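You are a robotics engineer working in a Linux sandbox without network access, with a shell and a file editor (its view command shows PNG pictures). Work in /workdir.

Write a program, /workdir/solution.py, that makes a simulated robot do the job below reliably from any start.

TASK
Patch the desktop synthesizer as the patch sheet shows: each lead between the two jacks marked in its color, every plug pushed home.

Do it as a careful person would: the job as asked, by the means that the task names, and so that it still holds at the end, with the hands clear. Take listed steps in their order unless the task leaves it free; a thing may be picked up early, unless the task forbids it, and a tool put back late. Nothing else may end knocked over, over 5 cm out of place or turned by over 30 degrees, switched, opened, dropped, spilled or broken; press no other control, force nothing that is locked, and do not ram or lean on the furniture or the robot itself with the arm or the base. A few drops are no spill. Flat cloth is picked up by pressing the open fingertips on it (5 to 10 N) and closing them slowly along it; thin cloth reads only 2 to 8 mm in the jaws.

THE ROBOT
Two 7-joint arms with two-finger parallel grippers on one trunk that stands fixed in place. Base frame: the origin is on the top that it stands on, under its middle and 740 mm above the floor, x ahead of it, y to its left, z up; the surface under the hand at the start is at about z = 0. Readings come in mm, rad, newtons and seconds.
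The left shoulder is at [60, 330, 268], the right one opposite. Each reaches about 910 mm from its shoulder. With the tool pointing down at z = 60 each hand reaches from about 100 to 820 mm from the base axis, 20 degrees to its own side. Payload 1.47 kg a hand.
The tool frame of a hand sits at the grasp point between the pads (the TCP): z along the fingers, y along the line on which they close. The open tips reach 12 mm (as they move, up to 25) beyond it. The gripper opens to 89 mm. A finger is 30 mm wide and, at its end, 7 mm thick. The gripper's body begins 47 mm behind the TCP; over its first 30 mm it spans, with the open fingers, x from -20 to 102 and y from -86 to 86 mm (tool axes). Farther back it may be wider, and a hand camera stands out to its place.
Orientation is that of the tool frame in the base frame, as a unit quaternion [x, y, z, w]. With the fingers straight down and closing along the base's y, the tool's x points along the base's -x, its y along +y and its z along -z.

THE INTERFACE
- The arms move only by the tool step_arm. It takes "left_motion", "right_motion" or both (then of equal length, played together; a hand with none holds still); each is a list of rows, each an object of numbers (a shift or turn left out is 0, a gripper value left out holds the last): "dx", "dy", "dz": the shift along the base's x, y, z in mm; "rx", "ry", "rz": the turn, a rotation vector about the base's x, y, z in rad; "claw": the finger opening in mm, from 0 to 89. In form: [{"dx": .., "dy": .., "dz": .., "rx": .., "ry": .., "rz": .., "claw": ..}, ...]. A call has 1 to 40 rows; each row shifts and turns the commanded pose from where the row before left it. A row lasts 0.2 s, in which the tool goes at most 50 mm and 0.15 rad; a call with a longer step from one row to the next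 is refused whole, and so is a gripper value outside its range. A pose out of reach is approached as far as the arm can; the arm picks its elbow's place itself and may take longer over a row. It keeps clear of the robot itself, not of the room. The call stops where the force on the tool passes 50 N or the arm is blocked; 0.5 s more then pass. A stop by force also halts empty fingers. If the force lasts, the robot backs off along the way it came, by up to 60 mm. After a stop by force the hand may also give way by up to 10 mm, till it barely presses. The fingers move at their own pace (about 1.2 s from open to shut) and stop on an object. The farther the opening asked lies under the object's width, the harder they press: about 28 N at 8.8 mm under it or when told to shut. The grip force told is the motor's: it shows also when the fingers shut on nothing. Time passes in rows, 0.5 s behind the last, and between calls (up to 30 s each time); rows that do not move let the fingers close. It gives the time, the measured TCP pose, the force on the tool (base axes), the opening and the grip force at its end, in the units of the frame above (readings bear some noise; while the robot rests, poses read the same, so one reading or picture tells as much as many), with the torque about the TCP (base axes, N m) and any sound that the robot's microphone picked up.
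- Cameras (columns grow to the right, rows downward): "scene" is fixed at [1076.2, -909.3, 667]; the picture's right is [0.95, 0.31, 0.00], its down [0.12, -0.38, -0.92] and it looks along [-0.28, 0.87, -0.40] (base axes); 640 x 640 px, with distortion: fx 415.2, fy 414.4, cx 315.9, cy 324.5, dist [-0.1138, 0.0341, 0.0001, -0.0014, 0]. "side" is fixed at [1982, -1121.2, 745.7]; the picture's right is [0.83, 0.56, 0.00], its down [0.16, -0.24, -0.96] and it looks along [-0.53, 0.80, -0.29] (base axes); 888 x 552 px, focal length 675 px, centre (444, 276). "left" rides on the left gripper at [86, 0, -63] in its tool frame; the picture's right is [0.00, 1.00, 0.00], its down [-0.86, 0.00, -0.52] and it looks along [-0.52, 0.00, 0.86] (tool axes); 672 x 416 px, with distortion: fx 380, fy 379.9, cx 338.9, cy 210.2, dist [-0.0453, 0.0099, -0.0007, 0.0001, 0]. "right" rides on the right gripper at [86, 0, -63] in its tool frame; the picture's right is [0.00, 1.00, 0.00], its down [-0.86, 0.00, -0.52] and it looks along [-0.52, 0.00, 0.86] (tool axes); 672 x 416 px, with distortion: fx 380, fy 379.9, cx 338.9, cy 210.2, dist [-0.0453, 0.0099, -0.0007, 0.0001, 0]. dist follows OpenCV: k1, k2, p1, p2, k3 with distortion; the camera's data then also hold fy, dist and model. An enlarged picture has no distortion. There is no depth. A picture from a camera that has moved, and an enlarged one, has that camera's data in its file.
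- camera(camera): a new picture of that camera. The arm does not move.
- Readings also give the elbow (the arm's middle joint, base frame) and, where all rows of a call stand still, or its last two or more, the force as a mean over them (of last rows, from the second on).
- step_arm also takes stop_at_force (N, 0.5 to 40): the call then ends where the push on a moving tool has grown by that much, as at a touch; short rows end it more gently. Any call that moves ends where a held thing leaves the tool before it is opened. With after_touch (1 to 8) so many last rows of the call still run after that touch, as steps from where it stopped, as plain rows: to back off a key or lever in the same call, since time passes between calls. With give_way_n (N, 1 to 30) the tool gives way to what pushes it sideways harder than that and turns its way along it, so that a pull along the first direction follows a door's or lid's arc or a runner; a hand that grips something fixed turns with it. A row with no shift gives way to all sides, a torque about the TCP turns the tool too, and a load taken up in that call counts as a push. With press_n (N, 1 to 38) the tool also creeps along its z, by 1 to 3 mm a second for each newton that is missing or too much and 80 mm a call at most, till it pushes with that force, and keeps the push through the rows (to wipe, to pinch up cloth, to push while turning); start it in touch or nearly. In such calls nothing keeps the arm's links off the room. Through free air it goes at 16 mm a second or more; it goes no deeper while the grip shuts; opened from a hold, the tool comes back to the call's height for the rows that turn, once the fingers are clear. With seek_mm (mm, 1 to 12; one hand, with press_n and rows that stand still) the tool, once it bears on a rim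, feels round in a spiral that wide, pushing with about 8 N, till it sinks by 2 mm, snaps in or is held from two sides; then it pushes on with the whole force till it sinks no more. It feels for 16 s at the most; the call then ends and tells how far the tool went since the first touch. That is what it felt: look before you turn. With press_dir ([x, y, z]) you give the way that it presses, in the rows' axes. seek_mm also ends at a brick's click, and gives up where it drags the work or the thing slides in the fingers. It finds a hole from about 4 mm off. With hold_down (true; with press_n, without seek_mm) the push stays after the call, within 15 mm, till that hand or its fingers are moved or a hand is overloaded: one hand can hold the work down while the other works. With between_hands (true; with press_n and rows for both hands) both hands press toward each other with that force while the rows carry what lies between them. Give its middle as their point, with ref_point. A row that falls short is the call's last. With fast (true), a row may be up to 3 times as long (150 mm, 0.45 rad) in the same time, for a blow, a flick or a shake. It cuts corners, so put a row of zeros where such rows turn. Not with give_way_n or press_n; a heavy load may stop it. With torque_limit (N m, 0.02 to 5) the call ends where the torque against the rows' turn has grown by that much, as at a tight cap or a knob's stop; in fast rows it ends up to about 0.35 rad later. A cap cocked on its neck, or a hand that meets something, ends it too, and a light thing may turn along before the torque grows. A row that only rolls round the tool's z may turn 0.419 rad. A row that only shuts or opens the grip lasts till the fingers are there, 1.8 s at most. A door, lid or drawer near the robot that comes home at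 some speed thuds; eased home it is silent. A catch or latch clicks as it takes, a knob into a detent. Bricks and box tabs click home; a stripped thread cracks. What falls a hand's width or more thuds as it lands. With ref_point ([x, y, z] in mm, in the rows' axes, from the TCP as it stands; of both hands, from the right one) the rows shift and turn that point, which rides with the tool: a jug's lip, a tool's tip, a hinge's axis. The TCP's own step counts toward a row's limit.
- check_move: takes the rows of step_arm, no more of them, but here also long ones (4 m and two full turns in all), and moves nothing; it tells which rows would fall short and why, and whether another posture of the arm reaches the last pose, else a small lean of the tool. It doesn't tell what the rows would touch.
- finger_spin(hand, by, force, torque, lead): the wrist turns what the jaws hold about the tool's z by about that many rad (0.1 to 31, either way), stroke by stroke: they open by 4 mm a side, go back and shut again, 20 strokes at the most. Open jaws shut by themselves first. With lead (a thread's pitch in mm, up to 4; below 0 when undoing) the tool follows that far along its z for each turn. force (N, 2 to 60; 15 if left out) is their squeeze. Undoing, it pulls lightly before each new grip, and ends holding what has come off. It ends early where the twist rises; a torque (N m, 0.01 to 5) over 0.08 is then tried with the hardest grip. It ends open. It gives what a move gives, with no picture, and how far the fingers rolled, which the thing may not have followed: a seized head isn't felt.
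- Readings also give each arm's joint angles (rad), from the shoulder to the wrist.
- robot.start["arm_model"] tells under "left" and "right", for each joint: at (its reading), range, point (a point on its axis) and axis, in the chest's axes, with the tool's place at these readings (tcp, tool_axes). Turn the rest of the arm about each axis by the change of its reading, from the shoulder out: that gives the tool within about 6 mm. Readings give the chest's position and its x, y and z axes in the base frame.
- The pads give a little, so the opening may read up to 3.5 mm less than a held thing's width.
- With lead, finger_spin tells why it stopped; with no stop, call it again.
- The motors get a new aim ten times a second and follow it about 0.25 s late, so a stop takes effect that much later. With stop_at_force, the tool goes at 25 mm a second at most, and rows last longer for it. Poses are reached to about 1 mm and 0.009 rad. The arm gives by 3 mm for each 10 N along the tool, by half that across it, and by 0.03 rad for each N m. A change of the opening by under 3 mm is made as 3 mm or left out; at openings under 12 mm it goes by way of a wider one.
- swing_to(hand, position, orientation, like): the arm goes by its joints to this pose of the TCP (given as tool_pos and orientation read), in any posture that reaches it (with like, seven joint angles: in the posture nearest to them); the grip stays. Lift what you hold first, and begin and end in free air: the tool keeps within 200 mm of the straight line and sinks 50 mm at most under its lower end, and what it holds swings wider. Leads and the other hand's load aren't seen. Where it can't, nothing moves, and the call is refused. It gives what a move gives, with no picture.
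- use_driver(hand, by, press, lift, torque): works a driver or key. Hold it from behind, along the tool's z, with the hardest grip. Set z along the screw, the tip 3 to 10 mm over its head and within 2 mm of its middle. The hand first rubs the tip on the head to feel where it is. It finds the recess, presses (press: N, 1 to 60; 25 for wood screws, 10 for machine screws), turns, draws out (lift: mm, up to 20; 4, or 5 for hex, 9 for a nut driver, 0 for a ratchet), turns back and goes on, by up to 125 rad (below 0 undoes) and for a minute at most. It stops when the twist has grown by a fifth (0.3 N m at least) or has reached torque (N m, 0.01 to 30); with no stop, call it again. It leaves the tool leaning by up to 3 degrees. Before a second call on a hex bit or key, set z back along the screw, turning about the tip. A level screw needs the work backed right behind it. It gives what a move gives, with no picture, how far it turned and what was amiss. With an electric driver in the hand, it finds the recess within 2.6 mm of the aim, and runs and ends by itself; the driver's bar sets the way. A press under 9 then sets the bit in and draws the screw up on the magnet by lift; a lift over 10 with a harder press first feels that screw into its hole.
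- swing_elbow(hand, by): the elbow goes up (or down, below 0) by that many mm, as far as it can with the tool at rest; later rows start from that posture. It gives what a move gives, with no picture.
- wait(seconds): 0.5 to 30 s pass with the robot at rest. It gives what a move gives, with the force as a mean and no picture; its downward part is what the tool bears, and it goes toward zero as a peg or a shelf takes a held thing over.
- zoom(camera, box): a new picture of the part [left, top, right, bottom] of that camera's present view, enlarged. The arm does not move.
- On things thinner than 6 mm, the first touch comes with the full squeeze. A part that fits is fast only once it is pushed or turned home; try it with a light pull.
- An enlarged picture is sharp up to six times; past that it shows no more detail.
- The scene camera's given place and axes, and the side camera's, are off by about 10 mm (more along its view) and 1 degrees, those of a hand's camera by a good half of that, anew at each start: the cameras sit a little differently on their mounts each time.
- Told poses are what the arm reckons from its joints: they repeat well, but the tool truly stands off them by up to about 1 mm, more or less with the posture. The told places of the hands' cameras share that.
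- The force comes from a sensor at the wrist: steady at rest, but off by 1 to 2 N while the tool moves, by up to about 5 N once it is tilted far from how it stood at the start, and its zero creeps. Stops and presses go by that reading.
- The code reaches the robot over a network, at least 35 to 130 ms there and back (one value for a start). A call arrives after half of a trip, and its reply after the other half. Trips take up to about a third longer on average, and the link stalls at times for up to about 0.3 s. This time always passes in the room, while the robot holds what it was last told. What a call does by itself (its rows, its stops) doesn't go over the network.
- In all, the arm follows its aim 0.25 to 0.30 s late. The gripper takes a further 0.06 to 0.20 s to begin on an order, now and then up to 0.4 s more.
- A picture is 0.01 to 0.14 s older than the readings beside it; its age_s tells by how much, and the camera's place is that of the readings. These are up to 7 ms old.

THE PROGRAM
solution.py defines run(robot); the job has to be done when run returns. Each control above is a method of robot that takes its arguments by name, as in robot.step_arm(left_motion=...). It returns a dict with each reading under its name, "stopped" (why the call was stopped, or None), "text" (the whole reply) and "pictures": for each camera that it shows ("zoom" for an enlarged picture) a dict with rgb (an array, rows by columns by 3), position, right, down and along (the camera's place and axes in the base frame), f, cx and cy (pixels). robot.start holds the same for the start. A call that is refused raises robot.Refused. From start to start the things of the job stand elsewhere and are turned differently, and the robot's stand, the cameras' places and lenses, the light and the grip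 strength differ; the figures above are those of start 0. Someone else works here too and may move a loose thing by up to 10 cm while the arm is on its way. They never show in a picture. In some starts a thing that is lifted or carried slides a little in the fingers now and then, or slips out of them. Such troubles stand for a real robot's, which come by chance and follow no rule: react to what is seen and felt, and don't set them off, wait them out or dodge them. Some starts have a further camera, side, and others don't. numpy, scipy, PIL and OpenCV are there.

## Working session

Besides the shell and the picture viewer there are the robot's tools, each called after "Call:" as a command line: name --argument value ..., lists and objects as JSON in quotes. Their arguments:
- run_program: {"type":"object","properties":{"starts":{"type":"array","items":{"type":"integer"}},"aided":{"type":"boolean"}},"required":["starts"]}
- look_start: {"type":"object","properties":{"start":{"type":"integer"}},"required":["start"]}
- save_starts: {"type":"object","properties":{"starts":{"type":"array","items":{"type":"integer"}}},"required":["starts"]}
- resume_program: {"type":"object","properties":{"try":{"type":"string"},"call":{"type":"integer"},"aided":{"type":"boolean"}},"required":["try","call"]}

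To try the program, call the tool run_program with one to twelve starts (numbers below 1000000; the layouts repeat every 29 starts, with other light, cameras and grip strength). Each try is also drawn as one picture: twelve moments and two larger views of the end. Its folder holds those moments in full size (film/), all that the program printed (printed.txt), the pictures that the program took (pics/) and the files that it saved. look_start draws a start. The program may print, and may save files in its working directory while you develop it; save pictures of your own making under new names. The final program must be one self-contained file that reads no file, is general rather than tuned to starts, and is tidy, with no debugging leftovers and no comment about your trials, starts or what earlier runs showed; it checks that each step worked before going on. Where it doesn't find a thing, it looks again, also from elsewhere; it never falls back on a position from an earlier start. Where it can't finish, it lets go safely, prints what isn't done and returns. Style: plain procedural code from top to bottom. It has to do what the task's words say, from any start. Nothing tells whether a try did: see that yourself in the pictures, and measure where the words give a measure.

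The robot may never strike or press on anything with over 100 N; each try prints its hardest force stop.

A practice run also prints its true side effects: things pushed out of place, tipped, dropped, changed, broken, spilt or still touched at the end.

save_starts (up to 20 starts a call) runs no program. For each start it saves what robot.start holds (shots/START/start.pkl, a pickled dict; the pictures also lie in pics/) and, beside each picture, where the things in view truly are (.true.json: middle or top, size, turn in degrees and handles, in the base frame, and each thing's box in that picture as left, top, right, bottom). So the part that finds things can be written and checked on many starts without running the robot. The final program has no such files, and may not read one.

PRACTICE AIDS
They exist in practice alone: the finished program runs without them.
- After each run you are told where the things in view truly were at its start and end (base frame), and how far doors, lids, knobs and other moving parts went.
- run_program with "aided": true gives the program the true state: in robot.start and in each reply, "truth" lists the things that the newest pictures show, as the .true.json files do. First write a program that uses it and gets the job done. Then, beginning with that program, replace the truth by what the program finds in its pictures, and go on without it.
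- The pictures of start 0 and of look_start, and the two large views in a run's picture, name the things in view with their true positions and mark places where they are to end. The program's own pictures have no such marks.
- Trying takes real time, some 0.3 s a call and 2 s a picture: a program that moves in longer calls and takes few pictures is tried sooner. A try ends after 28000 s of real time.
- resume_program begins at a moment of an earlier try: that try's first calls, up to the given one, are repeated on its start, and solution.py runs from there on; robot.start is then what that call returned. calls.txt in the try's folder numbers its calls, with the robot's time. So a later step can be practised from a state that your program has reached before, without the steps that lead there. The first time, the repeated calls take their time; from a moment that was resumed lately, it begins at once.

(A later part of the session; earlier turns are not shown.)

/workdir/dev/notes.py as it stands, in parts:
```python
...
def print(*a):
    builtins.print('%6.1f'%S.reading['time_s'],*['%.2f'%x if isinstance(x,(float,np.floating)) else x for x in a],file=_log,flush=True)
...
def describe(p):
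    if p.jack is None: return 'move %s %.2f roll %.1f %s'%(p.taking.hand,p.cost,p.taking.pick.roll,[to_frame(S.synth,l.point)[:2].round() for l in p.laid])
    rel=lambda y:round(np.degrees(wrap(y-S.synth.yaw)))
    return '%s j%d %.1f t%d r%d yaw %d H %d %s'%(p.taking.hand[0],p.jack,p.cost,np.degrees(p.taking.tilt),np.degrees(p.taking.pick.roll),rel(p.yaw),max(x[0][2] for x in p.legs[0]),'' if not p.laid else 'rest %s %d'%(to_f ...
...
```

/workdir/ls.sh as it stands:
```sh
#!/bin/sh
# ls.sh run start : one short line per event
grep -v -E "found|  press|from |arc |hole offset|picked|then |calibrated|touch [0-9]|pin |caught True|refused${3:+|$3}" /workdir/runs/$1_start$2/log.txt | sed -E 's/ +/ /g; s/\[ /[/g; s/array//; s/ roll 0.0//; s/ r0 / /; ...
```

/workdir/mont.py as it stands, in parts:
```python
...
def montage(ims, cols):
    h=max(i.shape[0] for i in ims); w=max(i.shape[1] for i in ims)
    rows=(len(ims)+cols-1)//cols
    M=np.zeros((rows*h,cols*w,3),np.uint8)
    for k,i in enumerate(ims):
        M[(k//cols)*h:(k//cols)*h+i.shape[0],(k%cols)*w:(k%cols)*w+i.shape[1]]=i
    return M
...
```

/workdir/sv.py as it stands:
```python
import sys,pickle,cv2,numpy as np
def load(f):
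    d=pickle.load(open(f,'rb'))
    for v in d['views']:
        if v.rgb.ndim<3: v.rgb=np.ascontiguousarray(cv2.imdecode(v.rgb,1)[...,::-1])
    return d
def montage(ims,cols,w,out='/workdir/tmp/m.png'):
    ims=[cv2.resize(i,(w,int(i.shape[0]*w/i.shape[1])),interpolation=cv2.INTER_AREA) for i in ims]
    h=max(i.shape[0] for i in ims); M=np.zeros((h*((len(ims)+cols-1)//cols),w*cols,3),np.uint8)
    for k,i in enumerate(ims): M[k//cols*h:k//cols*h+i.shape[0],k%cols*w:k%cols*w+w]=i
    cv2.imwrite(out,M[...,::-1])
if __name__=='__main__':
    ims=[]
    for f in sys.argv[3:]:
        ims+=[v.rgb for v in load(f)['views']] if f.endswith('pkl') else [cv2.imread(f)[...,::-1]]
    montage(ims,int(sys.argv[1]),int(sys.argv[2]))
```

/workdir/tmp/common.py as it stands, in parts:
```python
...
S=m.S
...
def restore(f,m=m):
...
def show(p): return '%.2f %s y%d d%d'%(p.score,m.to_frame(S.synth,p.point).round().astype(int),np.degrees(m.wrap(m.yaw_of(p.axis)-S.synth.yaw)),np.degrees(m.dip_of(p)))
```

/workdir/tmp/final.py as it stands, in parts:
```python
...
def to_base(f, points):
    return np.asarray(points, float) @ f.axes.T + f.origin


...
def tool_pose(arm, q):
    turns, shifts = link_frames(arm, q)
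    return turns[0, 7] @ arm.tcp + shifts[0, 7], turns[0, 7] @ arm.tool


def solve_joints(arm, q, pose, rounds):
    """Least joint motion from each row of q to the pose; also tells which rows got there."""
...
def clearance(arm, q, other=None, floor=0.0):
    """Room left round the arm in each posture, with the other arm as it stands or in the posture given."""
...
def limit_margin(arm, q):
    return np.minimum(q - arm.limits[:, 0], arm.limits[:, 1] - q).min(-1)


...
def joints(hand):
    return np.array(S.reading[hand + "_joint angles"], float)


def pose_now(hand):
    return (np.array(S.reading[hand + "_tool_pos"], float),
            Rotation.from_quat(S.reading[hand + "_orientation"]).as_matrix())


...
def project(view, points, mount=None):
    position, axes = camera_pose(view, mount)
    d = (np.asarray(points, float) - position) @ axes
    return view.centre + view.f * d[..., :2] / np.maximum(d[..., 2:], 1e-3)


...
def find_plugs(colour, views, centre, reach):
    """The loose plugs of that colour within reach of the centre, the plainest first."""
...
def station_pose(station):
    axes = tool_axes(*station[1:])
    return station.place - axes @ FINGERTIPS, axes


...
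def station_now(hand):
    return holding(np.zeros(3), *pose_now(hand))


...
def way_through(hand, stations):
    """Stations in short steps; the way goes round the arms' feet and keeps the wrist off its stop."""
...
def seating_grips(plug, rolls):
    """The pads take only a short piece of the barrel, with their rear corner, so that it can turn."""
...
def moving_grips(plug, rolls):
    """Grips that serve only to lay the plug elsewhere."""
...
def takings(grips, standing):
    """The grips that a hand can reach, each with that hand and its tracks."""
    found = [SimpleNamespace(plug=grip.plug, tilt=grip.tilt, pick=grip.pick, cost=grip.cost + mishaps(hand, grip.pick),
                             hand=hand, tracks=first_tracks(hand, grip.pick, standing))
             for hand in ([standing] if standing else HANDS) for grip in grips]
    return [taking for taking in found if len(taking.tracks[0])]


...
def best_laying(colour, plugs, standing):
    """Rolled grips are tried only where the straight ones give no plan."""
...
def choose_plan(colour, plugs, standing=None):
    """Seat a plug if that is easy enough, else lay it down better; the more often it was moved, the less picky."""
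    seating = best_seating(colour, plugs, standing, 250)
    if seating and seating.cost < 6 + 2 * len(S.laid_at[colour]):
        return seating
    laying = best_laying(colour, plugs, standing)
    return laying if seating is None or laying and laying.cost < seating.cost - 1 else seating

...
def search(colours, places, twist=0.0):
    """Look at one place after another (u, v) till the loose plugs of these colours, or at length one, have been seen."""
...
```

View /workdir/tmp/m1.png

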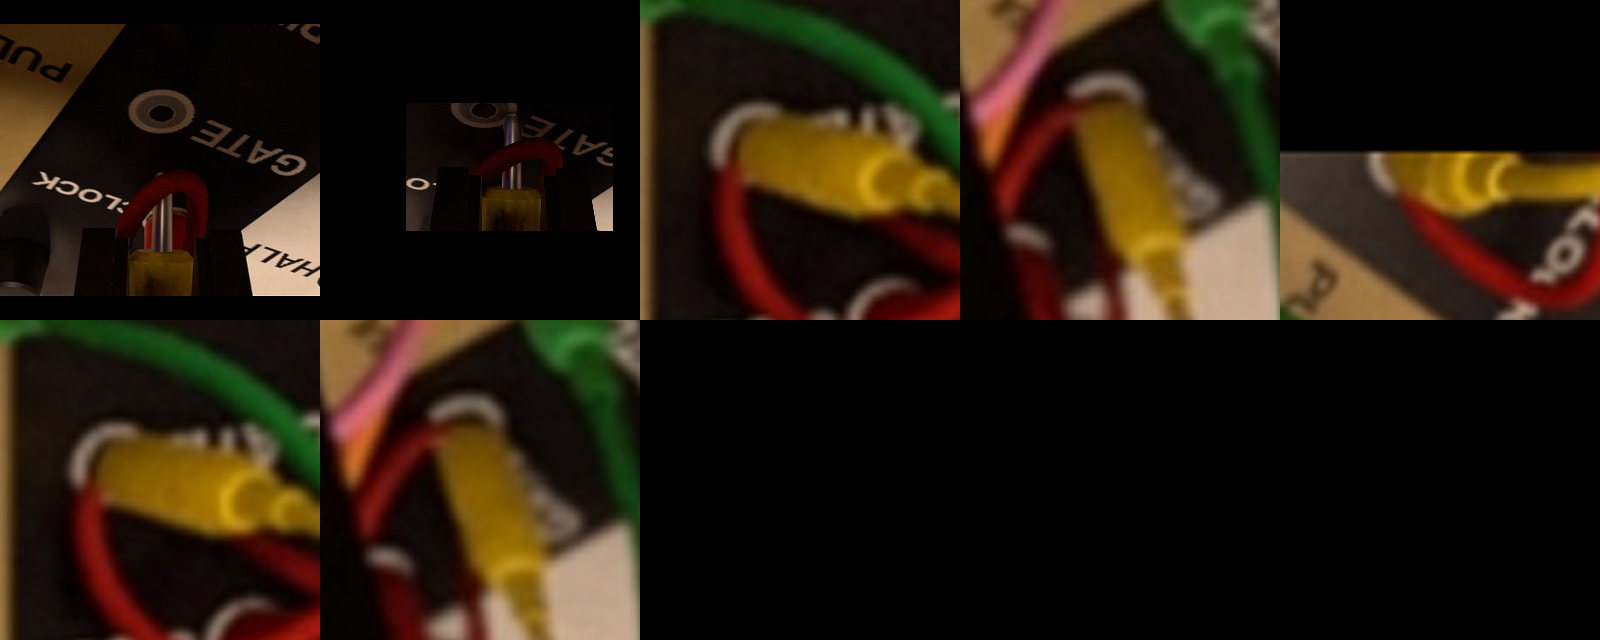

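View /workdir/tmp/m.png

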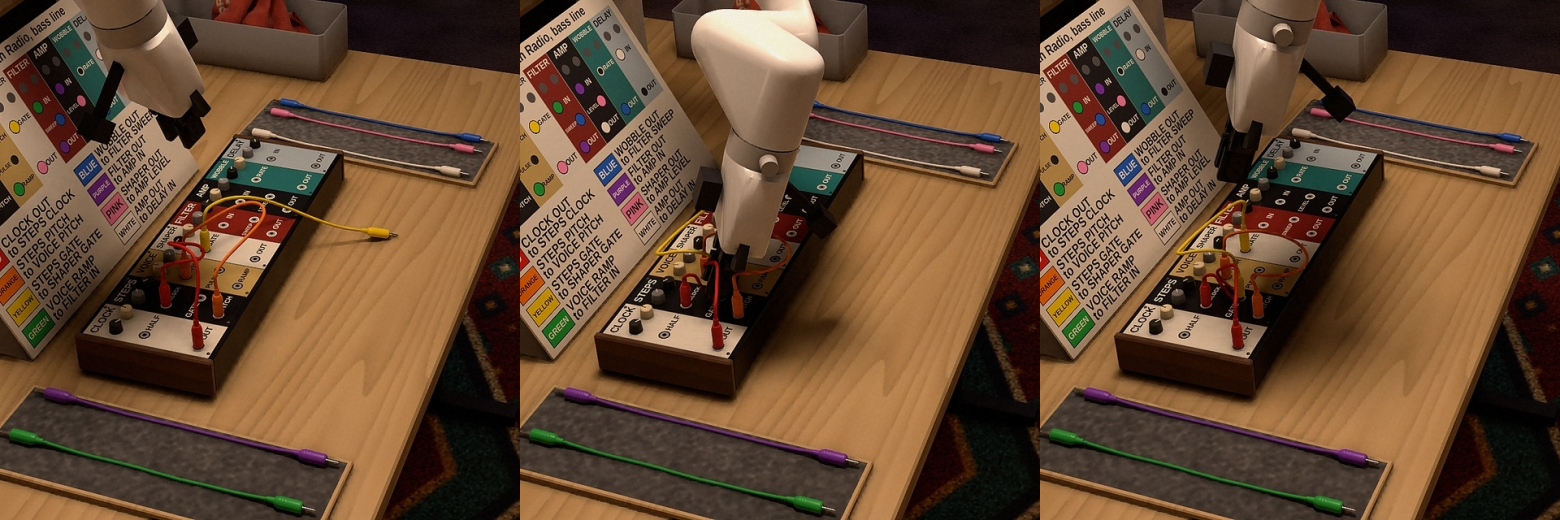

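```bash
cd /workdir && awk '/blue l j17/{p=1} p{print} /fail_blue/{exit}' runs/043_start390/log.txt | cut -c1-150; ./ls.sh 043 390 'rock|sideways' | sed -n '61,82p' | cut -c1-100;  ./ls.sh 043 390 'rock|sideways' | tail -22| cut -c1-100; cd runs/043_start390; python3 ../../sv.py 4 420 s0758_blue.jpg s0831_fail_blue.jpg s0992_blue.jpg s1135_blue.jpg s1378_fail_blue.jpg s1847_blue.jpg s2038_fail_blue.jpg s4104_fail_blue.jpg
```

```text
 758.6   plan blue l j17 2.3 t55 r0 yaw -160 H 217 
 785.0   seen 0.93 [-148.9 -148.8  -41.6] yaw -162 dip 12 off 17 err [ 0.  -0.5 -0. ] 0 deg
 785.0   then l j17 2.0 t55 r0 yaw -160 H 217 
 793.7   picked  F [-0.4 -0.2  0. ] w11.9
 820.8   hole offset [0.1 0.5 0. ] 1
 825.9   touch 26.1  F [-0.3 -0.1  0.2] w11.9
 825.9   pin 1.85 [13.4 -0.  39.1]
 826.9   STOP stopped in row 1 (left hand): the held thing left the tool; the commanded pose is now the measured one
 831.0 The blue lead: the fingers have no good hold of the plug (0.0 mm)
 831.0   == fail_blue 3 real 1666 cpu 76
1669 == felt 3
1670 ! the hand was stopped: stopped in row 2 (left hand): the force on the tool changed by as much 
1670 == fail_blue 3
1748 rescue 0 l j11 3 t20 yaw 40 H 345 rest [-148 -132 -41] -150
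1771 SOUND ['heard: pop']
1775 pulled None F [-0 -0 0 ] w11.9
1824 caught False sunk 3.30
1847 == blue 3
1847 blue l j17 2 t55 yaw 100 H 204 
1870 seen 0.89 [-84 -97 -43] yaw 167 dip -11 off 71 err [-0 0 1 ] 11 deg
1894 holds 134 [-12 -107 19] 158 [-7 -90 35] 182 [-1 -70 46]
1894 rescue 134.00 move left 7.32 [([-100., -189])]
1926 == blue 3
1975 blue l j17 3 t26 yaw -160 H 217 
1998 seen 0.82 [-50 -94 -41] yaw 141 dip 21 off 21 err [-0 0 -0] 6 deg
2022 holds 134 [-4 -97 63] 158 [3 -76 70] 182 [9 -54 63]
2022 rescue 134.00 move left 7.38 [([-148., -131])]
2037 felt 0 7 [-4 -96 73] F [2 -1 -2] the force on the tool changed by as much as was asked; the c
2037 == felt 3
2038 ! the hand was stopped: stopped in row 2 (left hand): the force on the tool changed by as much 
2038 == fail_blue 3
2039 felt 0 1 [-4 -95 76] F [2 -1 -3] the force on the tool changed by as much as was asked; the c
3463 red r j1 0 t55 yaw -140 H 135 
3476 seen 0.97 [-376 -21 -34 ] yaw -179 dip 6 off 20 err [-0 0 1] 1 deg
3540 == red 15
3694 holds
3694 rescue 0 r j17 9 t20 yaw 80 H 345 rest [-62 -164 -41] -150
3722 SOUND ['heard: pop']
3726 pulled None F [0 -1 0] w11.6
3775 caught False sunk 1.24
3798 == blue 15
3798 blue r j11 4 t66 r16 yaw 80 H 225 
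3813 ! the blue plug is not where it was
3813 == fail_blue 15
3976 holds
3976 rescue 0 r j17 9 t20 yaw 80 H 345 rest [-62 -164 -41] -150
3997 SOUND ['heard: pop']
4000 pulled None F [0 -2 0] w11.6
4051 caught False sunk 1.47
4076 == blue 15
4076 blue l j11 4 t55 yaw -120 H 225 
4104 ! the blue plug is not where it was
4104 == fail_blue 15
4219 enough
```

View /workdir/tmp/m.png

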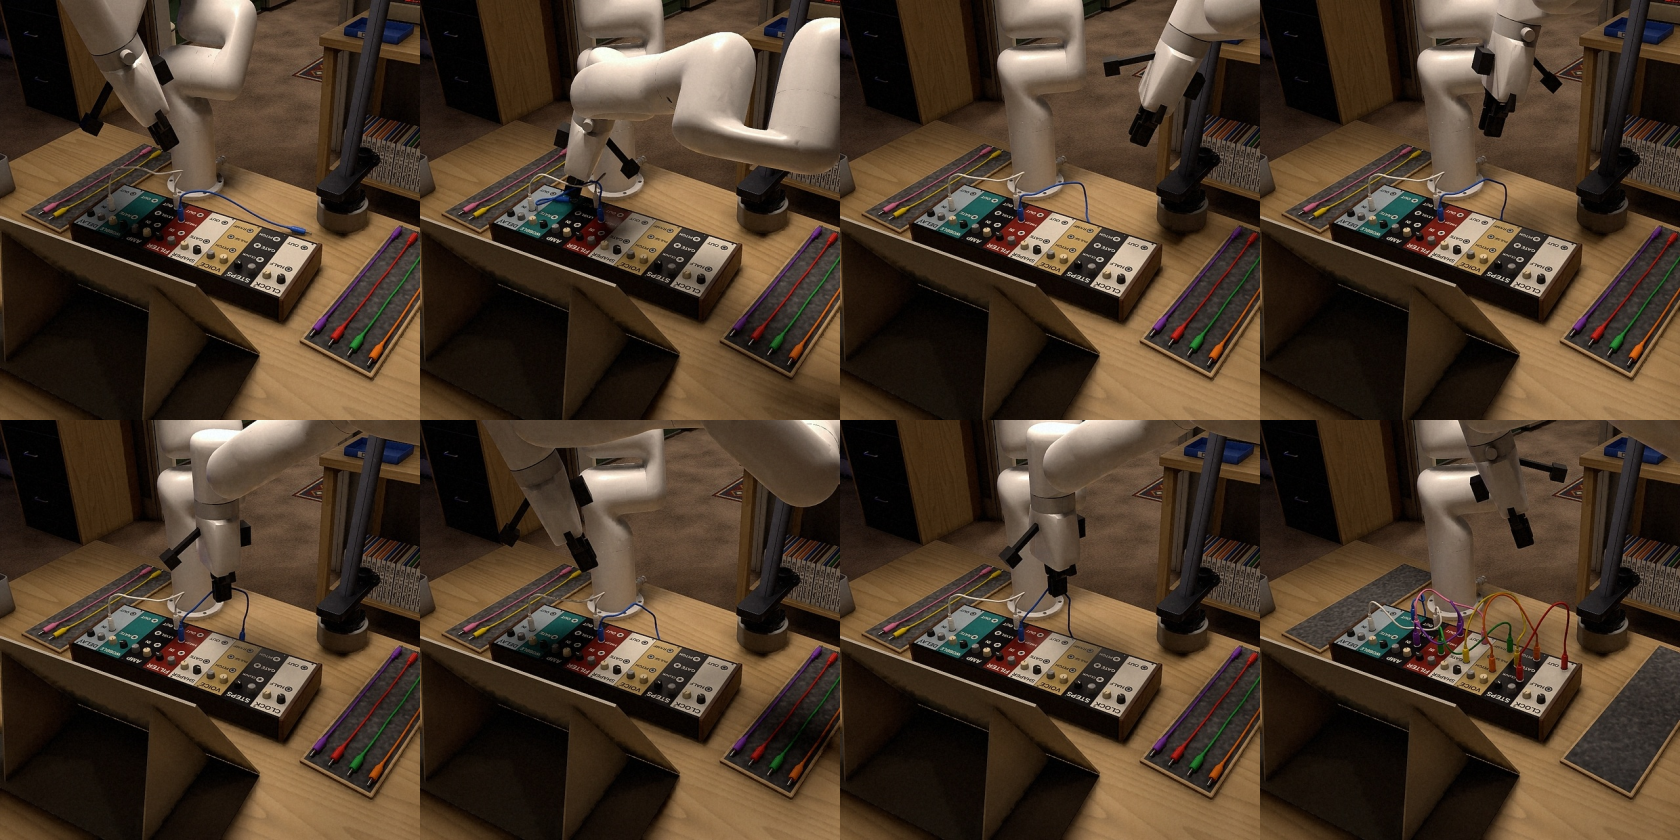

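```bash
cd /workdir && awk '$1>925 && $1<1140 || $1>1840 && $1<2040' runs/043_start390/log.txt | grep -v -E "  press|arc |rock|found" | cut -c1-170; ls runs/043_start390/views | tr '\n' ' ' | cut -c1-1200
```

```text
 930.3   seen 0.85 [140.3 -43.2   7. ] yaw -160 dip -4 off 1 err [-0.3  0.4  1.5] 6 deg
 930.3   plan blue move left 4.88 roll 0.0 [array([-148., -132.])]
 945.8   then move left 4.87 roll 0.0 [array([-148., -132.])]
 952.7   picked  F [ 0.3 -0.1  0.1] w11.1
 992.1   == blue 3 real 1878 cpu 88
 992.1   plan blue l j17 2.3 t55 r0 yaw 100 H 204 
1025.1   seen 0.93 [ -70.9 -103.7  -41.4] yaw 134 dip 16 off 82 err [-0.2  0.5 -0.2] 0 deg
1025.1   plan blue l j17 3.8 t55 r-16 yaw 100 H 204 
1042.8   plan blue l j17 5.3 t55 r-16 yaw 100 H 204 
1049.2   plan blue l j17 6.8 t55 r-16 yaw 100 H 204 
1055.7   plan blue l j17 8.3 t55 r-16 yaw 100 H 204 
1062.2   plan blue l j17 9.8 t55 r-16 yaw 100 H 204 
1098.5   holds 48 [ -67. -103.  -35.] 118 [ -19. -116.   39.] 142 [-12. -95.  47.] 166 [ -3. -73.  50.] 190 [  8. -52.  52.]
1098.5   plan rescue 118.00 move left 5.06 roll 0.0 [array([-100., -189.])]
1111.3   then move left 5.06 roll 0.0 [array([-100., -189.])]
1119.6   picked  F [-0.  -0.1 -0.3] w2.4
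1123.5   felt 3 5 [ -24. -102.   77.] F [ 2.6 -1.8 -2.1] the force on the tool changed by as much as was asked; the 
1123.5   == felt 3 real 1976 cpu 98
1135.9   == blue 3 real 1994 cpu 98
1847.4   == blue 3 real 2737 cpu 145
1847.4   plan blue l j17 2.3 t55 r0 yaw 100 H 204 
1870.5   seen 0.89 [-84.9 -97.8 -43.5] yaw 167 dip -11 off 71 err [-0.7  0.1  1. ] 11 deg
1894.7   holds 134 [ -12. -107.   19.] 158 [ -7. -90.  35.] 182 [ -1. -70.  46.]
1894.7   plan rescue 134.00 move left 7.32 roll 0.0 [array([-100., -189.])]
1906.1   then move left 7.31 roll 0.0 [array([-100., -189.])]
1912.4   picked  F [ 0.1 -0.   0.2] w2.4
1926.1   == blue 3 real 2828 cpu 150
1975.3   plan blue l j17 3.8 t26 r0 yaw -160 H 217 
1998.5   seen 0.82 [-50.2 -94.6 -41.5] yaw 141 dip 21 off 21 err [-0.1  0.4 -0.3] 6 deg
2022.6   holds 134 [ -4. -97.  63.] 158 [  3. -76.  70.] 182 [  9. -54.  63.]
2022.6   plan rescue 134.00 move left 7.38 roll 0.0 [array([-148., -131.])]
2029.3   then move left 7.38 roll 0.0 [array([-148., -131.])]
2035.8   picked  F [-0.2  0.1  0. ] w2.7
2037.5   felt 0 7 [ -4. -96.  73.] F [ 2.1 -1.5 -2.3] the force on the tool changed by as much as was asked; the c
2037.5   == felt 3 real 2928 cpu 160
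2038.7 The blue lead: the hand was stopped: stopped in row 2 (left hand): the force on the tool changed by as much as was asked; the commanded pose now lies on the row's 
2038.7   == fail_blue 3 real 2932 cpu 160
2039.9   felt 0 1 [ -4. -95.  76.] F [ 2.8 -1.6 -3.1] the force on the tool changed by as much as was asked; the c
2039.9   == felt 3 real 2936 cpu 160
0258_search.pkl 0293_search.pkl 0337_search.pkl 0364_plug.pkl 0389_plug.pkl 0440_plug.pkl 0508_tip.pkl 0557_plug.pkl 0599_tip.pkl 0646_plug.pkl 0726_tip.pkl 0785_plug.pkl 0825_tip.pkl 0858_check.pkl 0867_search.pkl 0881_search.pkl 0903_search.pkl 0930_plug.pkl 1014_plug.pkl 1025_plug.pkl 1098_cable.pkl 1147_search.pkl 1161_search.pkl 1185_search.pkl 1221_cable.pkl 1280_check.pkl 1289_search.pkl 1303_search.pkl 1328_search.pkl 1361_cable.pkl 1409_check.pkl 1437_search.pkl 1461_search.pkl 1485_search.pkl 1518_cable.pkl 1568_check.pkl 1576_search.pkl 1590_search.pkl 1613_search.pkl 1652_cable.pkl 1702_check.pkl 1710_search.pkl 1725_search.pkl 1748_search.pkl 1819_tip.pkl 1865_plug.pkl 1870_plug.pkl 1894_cable.pkl 1937_search.pkl 1951_search.pkl 1975_search.pkl 1998_plug.pkl 2022_cable.pkl 2083_plug.pkl 2145_tip.pkl 2170_tip.pkl 2203_tip.pkl 2257_plug.pkl 2286_tip.pkl 2357_plug.pkl 2449_tip.pkl 2494_plug.pkl 2539_tip.pkl 2597_plug.pkl 2651_tip.pkl 2711_plug.pkl 2755_tip.pkl 2814_plug.pkl 2832_plug.pkl 2890_plug.pkl 2980_tip.pkl 3036_plug.pkl 3082_tip.pkl 3152_plug.pkl 3214_tip.pkl 3257_plug.pkl 3262_plug.pkl 3301_tip.pkl 3364_plug.pkl 3427_tip.pkl 3476_plug.pkl 3505_tip.pkl 3559_check.
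```

```bash
cd /workdir/tmp && python3 - <<'EOF'
from common import *
ims=[]
for f in ('0785_plug','0825_tip','0930_plug','1025_plug','1098_cable','1870_plug','1894_cable','3813_plug','4104_plug'):
    g=glob.glob('../runs/043_start390/views/%s*'%f[:4]) or glob.glob('../runs/043_start390/views/%s*_plug.pkl'%f[:3])
    d=restore(g[0]); V=d['views']
    if 'cable' in f:
        for v in (V[0],V[2],V[4]):
            c=m.project(v,m.to_base(S.synth,[-10,-80,0])); k=210/(150*v.f/450)
            ims.append(cv2.warpAffine(v.rgb,np.array([[k,0,210-c[0]*k],[0,k,210-c[1]*k]]),(420,420),flags=cv2.INTER_CUBIC))
    else: ims.append(V[-1].rgb if 'tip' in f else V[0].rgb)
montage(ims,5,380)
EOF
```

```text
(no output)
```

View /workdir/tmp/m.png

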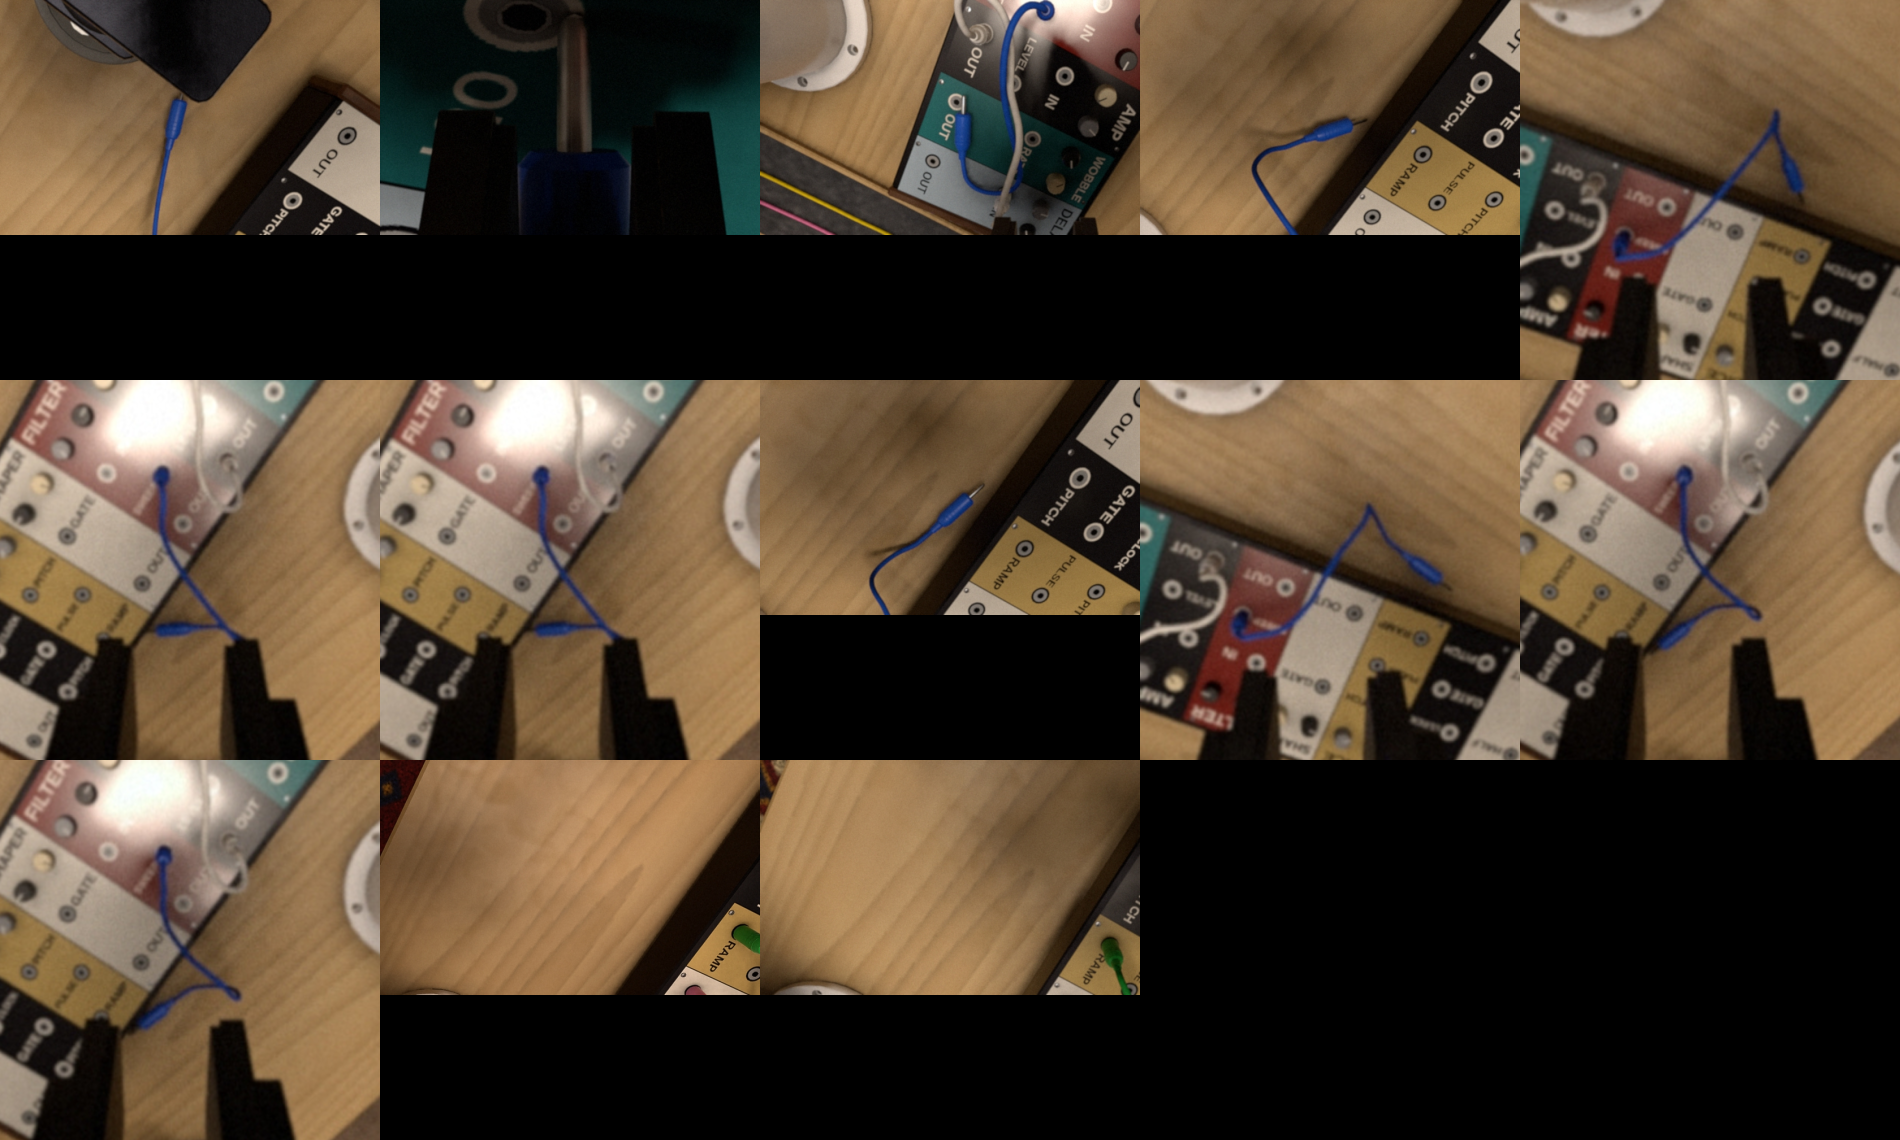

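```bash
cd /workdir/tmp && cat > r390.py <<'EOF'
from common import *
d=restore('../runs/043_start390/views/1025_plug.pkl'); c='blue'
p=m.find_plugs(c,d['views'],d['centre'],130)[0]; print(show(p)); S.lying[c]=[p]; S.laid_at[c]=[m.to_base(S.synth,[-148,-132,-41])]
print(m.joints('left').round(2),m.joints('right').round(2))
first=m.choose_plan(c,[p]); print(m.describe(first),first.posture.round(2))
print('standing as is',(lambda x:x and m.describe(x))(m.choose_plan(c,[p],'left')))
def put(hand,q):
    S.reading=dict(S.reading); S.reading[hand+'_joint angles']=q; P,R=m.tool_pose(S.arms[hand],q)
    S.reading[hand+'_tool_pos']=P; S.reading[hand+'_orientation']=m.Rotation.from_matrix(R).as_quat()
put('left',first.posture)
print('standing at posture',(lambda x:x and m.describe(x))(m.choose_plan(c,[p],'left')))
arm=S.arms['left']; q=first.posture[None]
for st in m.way_through('left',[m.station_now('left'),first.taking.pick]):
    q,ok=m.solve_joints(arm,q,m.station_pose(st),5); print(st.place.round(),ok,m.limit_margin(arm,q).round(2),m.clearance(arm,q,m.PARKED).round(1))
for r in m.ROLLS:
    print(r,len(m.seating_grips(p,[r])),len(m.takings(m.seating_grips(p,[r]),None)),len(m.moving_grips(p,[r])),len(m.takings(m.moving_grips(p,[r]),None)))
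l=m.best_laying(c,[p],None); print(l and m.describe(l))
EOF
python3 r390.py; awk '$2>1024 && $2<1070' ../runs/043_start390/calls.txt | tr '\n' ';' | sed 's/ s / /g'
```

```text
0.93 [ -71 -104  -41] y134 d17
[ 0.5  0.8  1.3  1.4 -0.5  1.7 -2.4] [ 0.8 -0.1 -1.6  1.7  0.1  1.4  0. ]
l j17 3.8 t55 r-16 yaw 100 H 204  [ 1.9  0.  -0.3  2.  -0.4  1.2  2.8]
standing as is l j17 8.5 t55 r-16 yaw -180 H 217 
standing at posture l j17 3.8 t55 r-16 yaw 100 H 204 
[ 147. -115.  181.] [ True] [0.3] [16.7]
[ 147. -115.  147.] [ True] [0.2] [14.4]
[ 147. -115.  113.] [ True] [0.2] [12.2]
[ 147. -115.   79.] [ True] [0.2] [10.]
[ 147. -115.   45.] [ True] [0.2] [3.2]
[ 147. -115.   11.] [ True] [0.1] [0.5]
0.0 0 0 0 0
0.3 0 0 0 0
-0.3 1 1 1 0
0.6 0 0 0 0
-0.6 2 0 0 0
None
617 1024.1 step_arm;618 1025.1 wait;619 1025.2 zoom;620 1027.7 swing_to;621 1029.3 swing_to;622 1030.8 swing_to;623 1032.4 swing_to;624 1034.0 swing_to;625 1035.5 swing_to;626 1037.1 swing_to;627 1038.6 swing_to;628 1039.6 swing_to;629 1040.7 swing_to;630 1041.7 swing_to;631 1042.8 swing_to;632 1044.0 swing_to;633 1045.1 swing_to;634 1046.0 swing_to;635 1047.2 swing_to;636 1048.1 swing_to;637 1049.2 swing_to;638 1050.4 swing_to;639 1051.5 swing_to;640 1052.5 swing_to;641 1053.6 swing_to;642 1054.5 swing_to;643 1055.7 swing_to;644 1056.9 swing_to;645 1058.0 swing_to;646 1059.0 swing_to;647 1060.1 swing_to;648 1061.1 swing_to;649 1062.2 swing_to;650 1063.4 swing_to;651 1064.5 swing_to;652 1065.5 swing_to;653 1066.6 swing_to;654 1067.6 swing_to;655 1068.7 swing_to;
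```

```bash
cd /workdir && python3 - <<'EOF'
import glob,re
for f in sorted(glob.glob('runs/04[13]_start*/log.txt')):
    n=0; out=[]
    for l in open(f):
        if ' plan ' in l: n+=1; last=l.split()[0]
        elif ' then ' in l or 'lead:' in l or 'holds' in l:
            if n>2: out.append('%s:%d%s'%(last,n,'' if ' then ' in l else '!'))
            n=0
    print(f[5:17],*out)
EOF
./ls.sh 043 389 'rock|sideways' | awk '$1>900 && $1<1700 || $1>2330 && $1<2640' | cut -c1-100; ./ls.sh 043 396 'rock|sideways' | awk '$1>1300 && $1<2200' | cut -c1-110
```

```text
041_start377
041_start378
041_start379
041_start380
041_start381 2277.6:3
041_start382
041_start383
041_start384
041_start385
041_start386
041_start387
041_start388
043_start389
043_start390 1062.2:6! 2832.4:3
043_start391
043_start392
043_start393
043_start394
043_start395
043_start396
043_start397
043_start398
043_start399
043_start400
942 hooked 0 [-135 -64 9] F [-1 1 1 ] the force on the tool changed by as much as was asked; the 
942 == hooked 4
945 hooked 1 [-137 -62 11] F [-0 1 1 ] the force on the tool changed by as much as was asked; the 
945 == hooked 4
949 hooked 2 [-137 -61 11] F [-1 1 1] the force on the tool changed by as much as was asked; the 
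949 == hooked 4
951 hooked 3 [-137 -61 10] F [-0 1 0] the force on the tool changed by as much as was asked; the 
951 == hooked 4
961 == orange 4
961 yellow l j8 3 t54 yaw 160 H 345 rest [127 -130 -41] -40
997 seen 0.90 [290 86 -33] yaw 93 dip -13 off 3 err [-0 -0 3 ] 13 deg
1089 stuck F [2 7 4] w11.1
1104 ! the plug did not go home
1104 == fail_yellow 4
1162 yellow r j8 3 t55 yaw 160 H 345 rest [127 -130 -41] -40
1182 seen 0.91 [270 152 -43] yaw 26 dip -6 off 37 err [-1 -0 1] 7 deg
1277 == yellow 5
1277 yellow r j3 1 t55 yaw -60 H 225 
1293 seen 0.89 [128 -92 -27] yaw -66 dip 58 off 40 err [0 -0 0] 4 deg
1299 touched at [-0 0 14]
1302 ! the fingers got no good hold of the plug (0 mm)
1302 == fail_yellow 5
1304 hooked 0 [132 -100 -12] F [-2 -0 -1 ] the force on the tool changed by as much as was asked; th
1304 == hooked 5
1399 yellow r j3 3 t37 r9 yaw -60 H 225 
1410 seen 0.90 [128 -91 -28] yaw -65 dip 57 off 1 err [0 0 -1 ] 4 deg
1422 felt 0 16 [128 -101 -14] F [-0 0 -0] the force on the tool changed by as much as was asked; the
1422 == felt 5
1423 ! the hand was stopped: stopped in row 2 (right hand): the force on the tool changed by as much
1423 == fail_yellow 5
1547 holds 64 [111 -51 6] 88 [100 -34 16] 112 [86 -19 29] 136 [69 -2 31] 160 [51 12 38] 184 [29 21 4
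1547 rescue 64.00 move right 4.15 [([36., -194])]
1590 == yellow 5
1601 yellow r j3 1 t54 yaw -60 H 225 
1610 seen 0.97 [43 -164 -39] yaw -100 dip 21 off 1 err [-0 0 -0] 0 deg
1684 == yellow 6
1684 green move left 5.33 [([-381., 157])]
2371 == purple 11
2371 purple l j12 1 t55 yaw -40 H 215 
2384 seen 0.94 [218 -161 -39] yaw -60 dip 16 off 11 
2392 STOP stopped in row 7 (left hand): the held thing left the tool; the commanded pose is now the 
2395 felt 1 15 [215 -160 22] F [-0 0 0] the held thing left the tool; the commanded pose is now the 
2395 == felt 11
2395 ! the fingers have no good hold of the plug (0 mm)
2395 == fail_purple 11
2477 purple l j12 1 t55 yaw -40 H 215 
2488 seen 0.94 [215 -162 -39] yaw -61 dip 16 off 0 
2559 == purple 12
2559 blue l j17 3 t55 yaw -100 H 345 rest [326 18 -32] 20
2581 seen 0.90 [353 91 -35] yaw 94 dip -2 off 0 err [-0 0 0] 2 deg
1336 seen 0.91 [-296 79 -37] yaw 93 dip -2 off 2 
1336 purple r j12 3 t55 yaw 0 H 345 rest [-170 -164 -41] -150
1391 felt 5 10 [-18 -77 139] F [1 0 -0] 
1391 == felt 10
1392 short time_s: 1392.6
1392 ! the arm did not get there
1392 == fail_purple 10
1482 purple r j12 3 t55 yaw -20 H 345 rest [-170 -164 -41] -150
1496 seen 0.93 [-290 -59 -36] yaw 52 dip -2 off 1 
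1496 purple r j12 3 t54 yaw -20 H 345 rest [-170 -164 -41] -150
1597 == purple 11
1597 purple r j13 0 t55 yaw 20 H 215 
1629 seen 0.79 [-122 -92 -28] yaw -12 dip 59 off 86 
1653 holds 80 [-122 -74 31] 104 [-104 -63 43] 150 [-65 -48 65] 126 [-85 -54 54] 174 [-44 -46 77]
1653 rescue 80.00 move right 3.87 [([-170., -164])]
1699 == purple 11
1798 holds 94 [-95 -109 24] 118 [-81 -95 38] 142 [-65 -81 49] 166 [-46 -70 57] 190 [-23 -65 63]
1798 rescue 94.00 move left 3.61 [([202., -164])]
1831 felt 2 12 [-92 -109 112] F [-0 1 -2] the force on the tool changed by as much as was asked; the 
1831 == felt 11
1832 ! the hand was stopped: stopped in row 2 (left hand): the force on the tool changed by as much as was ask
1832 == fail_purple 11
1834 felt 0 3 [-92 -108 115] F [-0 2 -3] the force on the tool changed by as much as was asked; the c
1834 == felt 11
1835 While laying it down: the hand was stopped: stopped in row 2 (left hand): the force on the tool changed b
1885 purple l j13 1 t55 yaw 160 H 217 
1903 seen 0.90 [-133 -108 -43] yaw 117 dip -15 off 0 
1903 purple move left 3.24 [([202., -164])]
1951 == purple 11
1951 purple l j13 0 t55 yaw 0 H 202 
1964 ! the purple plug is not where it was
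1964 == fail_purple 11
2046 purple l j13 0 t55 yaw 0 H 211 
2058 seen 0.93 [108 -132 -40] yaw -46 dip 16 off 3 
2131 == purple 12
2131 blue l j17 3 t55 yaw 20 H 345 rest [-62 -164 -41] -150
2150 seen 0.93 [375 -193 -35] yaw -88 dip -1 off 1 err [-1 -0 1] 1 deg
```

```bash
cd /workdir && python3 - <<'EOF'
import glob,re,numpy as np,collections
st=collections.defaultdict(list)
for f in sorted(glob.glob('runs/0[234]*_start*/log.txt')):
    L=open(f).read().splitlines(); rest=None
    for i,l in enumerate(L):
        m=re.search(r' seen ([\d.]+) \[(.*?)\] yaw (\S+) dip (\S+) off (\d+)',l)
        if m and int(m.group(4))>30:
            nxt=[x for x in L[i+1:i+9] if 'picked' in x or 'lead:' in x or 'touched' in x or ' == ' in x or 'holds' in x][:3]
            print(f[5:17],m.group(2),m.group(3),m.group(4),[re.sub(r'\s+',' ',x)[7:45] for x in nxt])
        if ' then ' in l:
            r=re.search(r'rest \[(.*?)\]',l); rest=list(map(float,r.group(1).split())) if r else None; new=False
        if ' == ' in l and 'felt' not in l and 'hooked' not in l: new='fail' not in l
        if m and rest and new and f[5:8]>='035':
            p=list(map(float,m.group(2).split())); k='panel' if rest[2]>0 else 'side' if abs(rest[0])>240 else 'v%d'%(round(rest[1]/30)*30)
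            st[k].append((np.hypot(p[0]-rest[0],p[1]-rest[1]),int(m.group(4)),p[1])); rest=None
for k,v in st.items():
    v=np.array(v); print(k,len(v),'median off %.0f'%np.median(v[:,0]),'off>40:',(v[:,0]>40).sum(),'steep',(v[:,1]>40).sum(),'nearwall',((v[:,2]>-108)&(k[0]=='v')).sum())
EOF
```

```text
021_start0/l -185.  -127.4  -28.6 -46 51 ['picked T tilt 45 [-2.9 -1.2 32. ] z15 ']
021_start2/l -109.9 -108.4  -29.2 -118 51 ['picked T tilt 42 [-3.1 0. 31. ] z16 F ']
022_start2/l -52.5 -95.1 -28.1 -103 54 ['picked T tilt 39 [-2.8 -0.4 30.8] z16 ']
022_start5/l -197.1 -124.   -28.1 -57 54 ['picked T tilt 38 [-3.7 0.1 30.5] z17 F']
022_start7/l -198.7  -96.2  -25.7 -49 60 ['touched at [ 1.1 -0.2 15.9]', 'picked T tilt 29 [-1.5 3.2 48.3] z18 F', 'The orange lead: the fingers hold no p']
022_start7/l -198.9  -97.   -26.5 -50 64 ['picked T tilt 29 [-4.1 0.2 31.9] z18 F']
023_start1/l 72.2  7.4 -3.4 -14 57 ['touched at [-0.7 -0.3 1.2]', 'picked T tilt 94 [16. 24.6 37. ] z15 F']
023_start4/l -103.9 -159.1  -36.4 -51 49 ['picked F [-0.6 0.2 -0.4] w0.0', 'The red lead: the fingers hold no plug', '== fail_red 1 real 890 cpu 38']
023_start5/l -153.3 -134.5  -34.1 -97 33 ['picked T tilt 58 [-1.6 1. 28.8] z12 F ']
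026_start33/    7.7 -164.7  -34.3 -114 37 ['picked F [0.4 0.7 0.4] w11.8', 'The yellow lead: the jack is not where', '== fail_yellow 5 real 1530 cpu 73']
026_start33/    8.1 -180.4  -35.2 -100 32 ['picked F [1. 0.3 0.6] w11.8', 'The yellow lead: the jack is not where', '== fail_yellow 5 real 1604 cpu 74']
026_start33/  -62.8 -158.8  -33.8 -108 41 ['picked F [0.1 0.8 0.2] w11.5', 'The yellow lead: the hand was stopped:']
026_start33/ -105.8 -157.6  -39.  -93 35 ['picked F [ 0.2 1.3 -0.3] w11.5']
031_start291 -233.9  -94.3  -28.9 -140 53 ['picked F [0.7 0.6 0.7] w11.6']
031_start293   15.7 -143.   -33.2 120 38 ['picked F [-0.6 0.6 -0.4] w0.0', 'picked F [-0.6 0.3 0. ] w0.0', 'The pink lead: the fingers got no good']
031_start293   36.  -170.8  -34.5 169 32 ['picked F [-0.7 -0. -0.4] w0.0', 'picked F [-0.3 -0.3 -0.3] w0.0', 'The pink lead: the fingers got no good']
031_start293   22.9 -196.7  -36.2 -161 44 ['picked F [-0.6 -0.5 0.5] w11.9']
031_start294  39.9 -94.7 -28.6 -61 51 ['touched at [-0.1 -0.7 14. ]', 'picked F [ 0.3 -0.3 0. ] w0.0', 'The white lead: the fingers got no goo']
031_start294  39.4 -94.9 -30.  -63 54 ['picked F [-0.7 0.5 0.6] w11.1']
031_start295 -182.7  -90.4  -26.7 -126 61 ['picked F [0.7 0.2 0.4] w11.2']
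031_start302   25.6 -100.5  -28.  -93 51 ['picked F [ 0.9 1. -0.8] w11.5']
031_start303 -127.9  -40.9   -6.4 85 66 ['The white lead: no way to take a plug ', '== fail_white 1 real 857 cpu 73', 'The white lead: no way to take a plug ']
031_start303  -98.4 -102.9  -28.2 -96 57 ['picked F [ 0.3 0.1 -0.2] w11.0']
031_start307 248.2 -80.5 -34.5 -82 35 ['picked F [ 1. -1. 1.2] w12.0']
031_start307 245.1 -61.6 -33.1 -75 37 ['picked F [ 1.2 -0.5 1.8] w11.6']
031_start307 242.2 -56.5 -31.  -75 42 ['The white lead: the hand was stopped: ', '== fail_white 15 real 4579 cpu 131']
031_start307 242.4 -56.6 -30.9 -75 43 ['picked F [ 1.7 -0.4 1.8] w12.0']
032_start300 -192.6  -96.1  -29.9 -98 53 ['picked F [ 0.4 -0.5 0.1] w11.9']
034_start325   14.  -140.7  -33.2 128 34 ['picked F [0.3 0.8 0.5] w11.5']
034_start325 -232.8  -97.2  -28.  -134 54 ['picked F [ 1.2 0.5 -0.2] w12.0']
034_start326 235.7  12.6 -28.  -37 57 ['picked F [-2.7 1.1 2.6] w11.6']
034_start330 -185.4  -91.9  -27.5 -89 57 ['picked F [1.5 0.2 0.8] w12.0']
034_start334 -215.7 -101.9  -27.7 -108 54 ['picked F [ 0.4 0.9 -0.4] w11.5']
034_start334 -237.6  -57.4  -28.2 149 57 ['picked F [ 0.2 -0. 0.1] w12.0']
034_start335  31.  -99.  -28.5 -82 53 ['picked F [-0.7 -0.6 -0.2] w12.0']
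034_start338 142.3 -96.9 -28.1 -82 57 ['picked F [ 0.6 -0.9 -0.9] w11.8']
034_start344 161.9 -92.7 -27.1 -32 53 ['holds 40 [142. -79. 6.] 78 [114. -63. ', 'picked F [-0.3 -0.1 0.6] w2.9', '== yellow 5 real 2399 cpu 106']
034_start344   44.8 -100.8  -27.  -89 54 ['picked F [1.1 0.7 0.7] w12.0']
034_start345 -35.  -91.4 -29.6 -22 53 ['holds 158 [-19. -18. 66.]', 'picked F [-0.4 -1.6 0. ] w2.3', '== felt 4 real 3435 cpu 281']
034_start345  -61.3 -127.4  -34.3 -101 39 ['picked F [-1.1 1.2 0. ] w11.8']
034_start346  -33.4 -171.   -36.3 -112 34 ['picked F [-0.4 -0.7 0.4] w12.0']
034_start346 -30.3 -92.1 -28.6 -20 52 ['holds 104 [-60. -47. 45.] 134 [-43. -2', 'picked F [0.5 0.5 0.2] w2.9', '== purple 5 real 2426 cpu 126']
034_start346 -230.7  -97.   -28.1 -126 54 ['picked F [ 0.2 -1.1 -0.2] w12.0']
035_start354 -232.7  -97.5  -27.9 -132 53 ['picked F [-0.9 0.5 0. ] w11.9']
035_start356 -233.3  -94.6  -27.5 -141 53 ['picked F [-0.7 -0.1 -0.2] w11.6']
035_start360   77.1 -130.1  -32.9 -95 35 ['picked F [0. 0.1 0.9] w11.2']
035_start374 -232.6  -92.7  -28.2 -133 54 ['picked F [-1.1 0.3 0.2] w11.8']
035_start375 -233.8  -92.5  -27.7 -142 54 ['picked F [-1.1 1.5 0.4] w11.2']
041_start379 -231.6 -160.2  -29.  -129 50 ['picked F [ 0.8 -0.4 0.9] w12.0']
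041_start380 -258.6 -277.6  -28.6 -92 52 ['picked F [0.3 1. 0.6] w0.0', 'picked F [0.2 1. 0.4] w0.0', 'The purple lead: the fingers got no go']
041_start381 257.6 -92.1 -35.7 -68 31 ['picked F [-0.4 0.2 0.8] w11.2']
041_start386 -232.8  -94.4  -28.  -135 53 ['picked F [ 1. 0.6 -0.2] w11.5']
041_start387 -168.2  -92.7  -16.1 -102 56 ['picked F [0.5 0.1 0. ] w12.0']
041_start388 -181.7  -91.7  -28.7 -120 56 ['touched at [0.5 0. 9.4]', 'picked F [-0.6 0. 4.9] w0.0', 'The green lead: the fingers got no goo']
041_start388 -184.9  -95.7  -24.5 -152 78 ['touched at [ 1.3 -0.1 4.2]', 'picked F [-0.5 1. 2.3] w0.0', 'The green lead: the fingers got no goo']
041_start388 -178.7  -93.   -28.1 -124 61 ['touched at [ 0.2 -0.5 6.9]', 'picked F [2.5 1.7 4.2] w2.9', 'The green lead: the fingers got no goo']
041_start388 -178.6  -92.6  -28.3 -120 59 ['touched at [0.5 0.4 5.3]', 'picked F [-0.4 0.7 2.2] w12.0', '== felt 15 real 5291 cpu 178']
041_start388 -180.2  -92.8  -28.2 -117 56 ['touched at [ 0.3 -2.7 17. ]', 'picked F [0.1 1.2 0.7] w0.0', 'The green lead: the fingers got no goo']
041_start388 -180.2  -92.3  -27.6 -118 56 ['touched at [-0.3 0.9 15.6]', 'picked F [0.5 0.3 0.8] w0.0', 'The green lead: the fingers got no goo']
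041_start388 -180.6  -93.1  -26.  -119 59 ['touched at [ 0.1 -1.4 15. ]', 'picked F [0.6 0.7 0.8] w0.0', 'The green lead: the fingers got no goo']
041_start388 -179.9  -93.2  -27.4 -119 58 ['touched at [ 0.5 -0.9 12.5]', 'picked F [0.3 0.7 1.3] w0.0', 'The green lead: the fingers got no goo']
043_start389 128.6 -92.4 -27.6 -66 58 ['touched at [-0.1 0.1 14.1]', 'picked F [ 0.3 0.5 -0.9] w0.0', 'The yellow lead: the fingers got no go']
043_start389 128.8 -91.9 -28.7 -65 57 ['picked F [-0.1 0.4 -0.8] w11.9', '== felt 5 real 2447 cpu 82', 'The yellow lead: the hand was stopped:']
043_start396 -122.5  -92.6  -28.6 -12 59 ['holds 80 [-122. -74. 31.] 104 [-104. -', 'picked F [ 0.1 -0.8 0. ] w2.8', '== purple 11 real 3110 cpu 129']
v-150 106 median off 13 off>40: 6 steep 1 nearwall 1
panel 27 median off 28 off>40: 5 steep 0 nearwall 0
v-120 55 median off 21 off>40: 11 steep 8 nearwall 12
side 81 median off 20 off>40: 28 steep 0 nearwall 0
v-180 21 median off 15 off>40: 0 steep 0 nearwall 0
v-210 3 median off 13 off>40: 0 steep 0 nearwall 0
```

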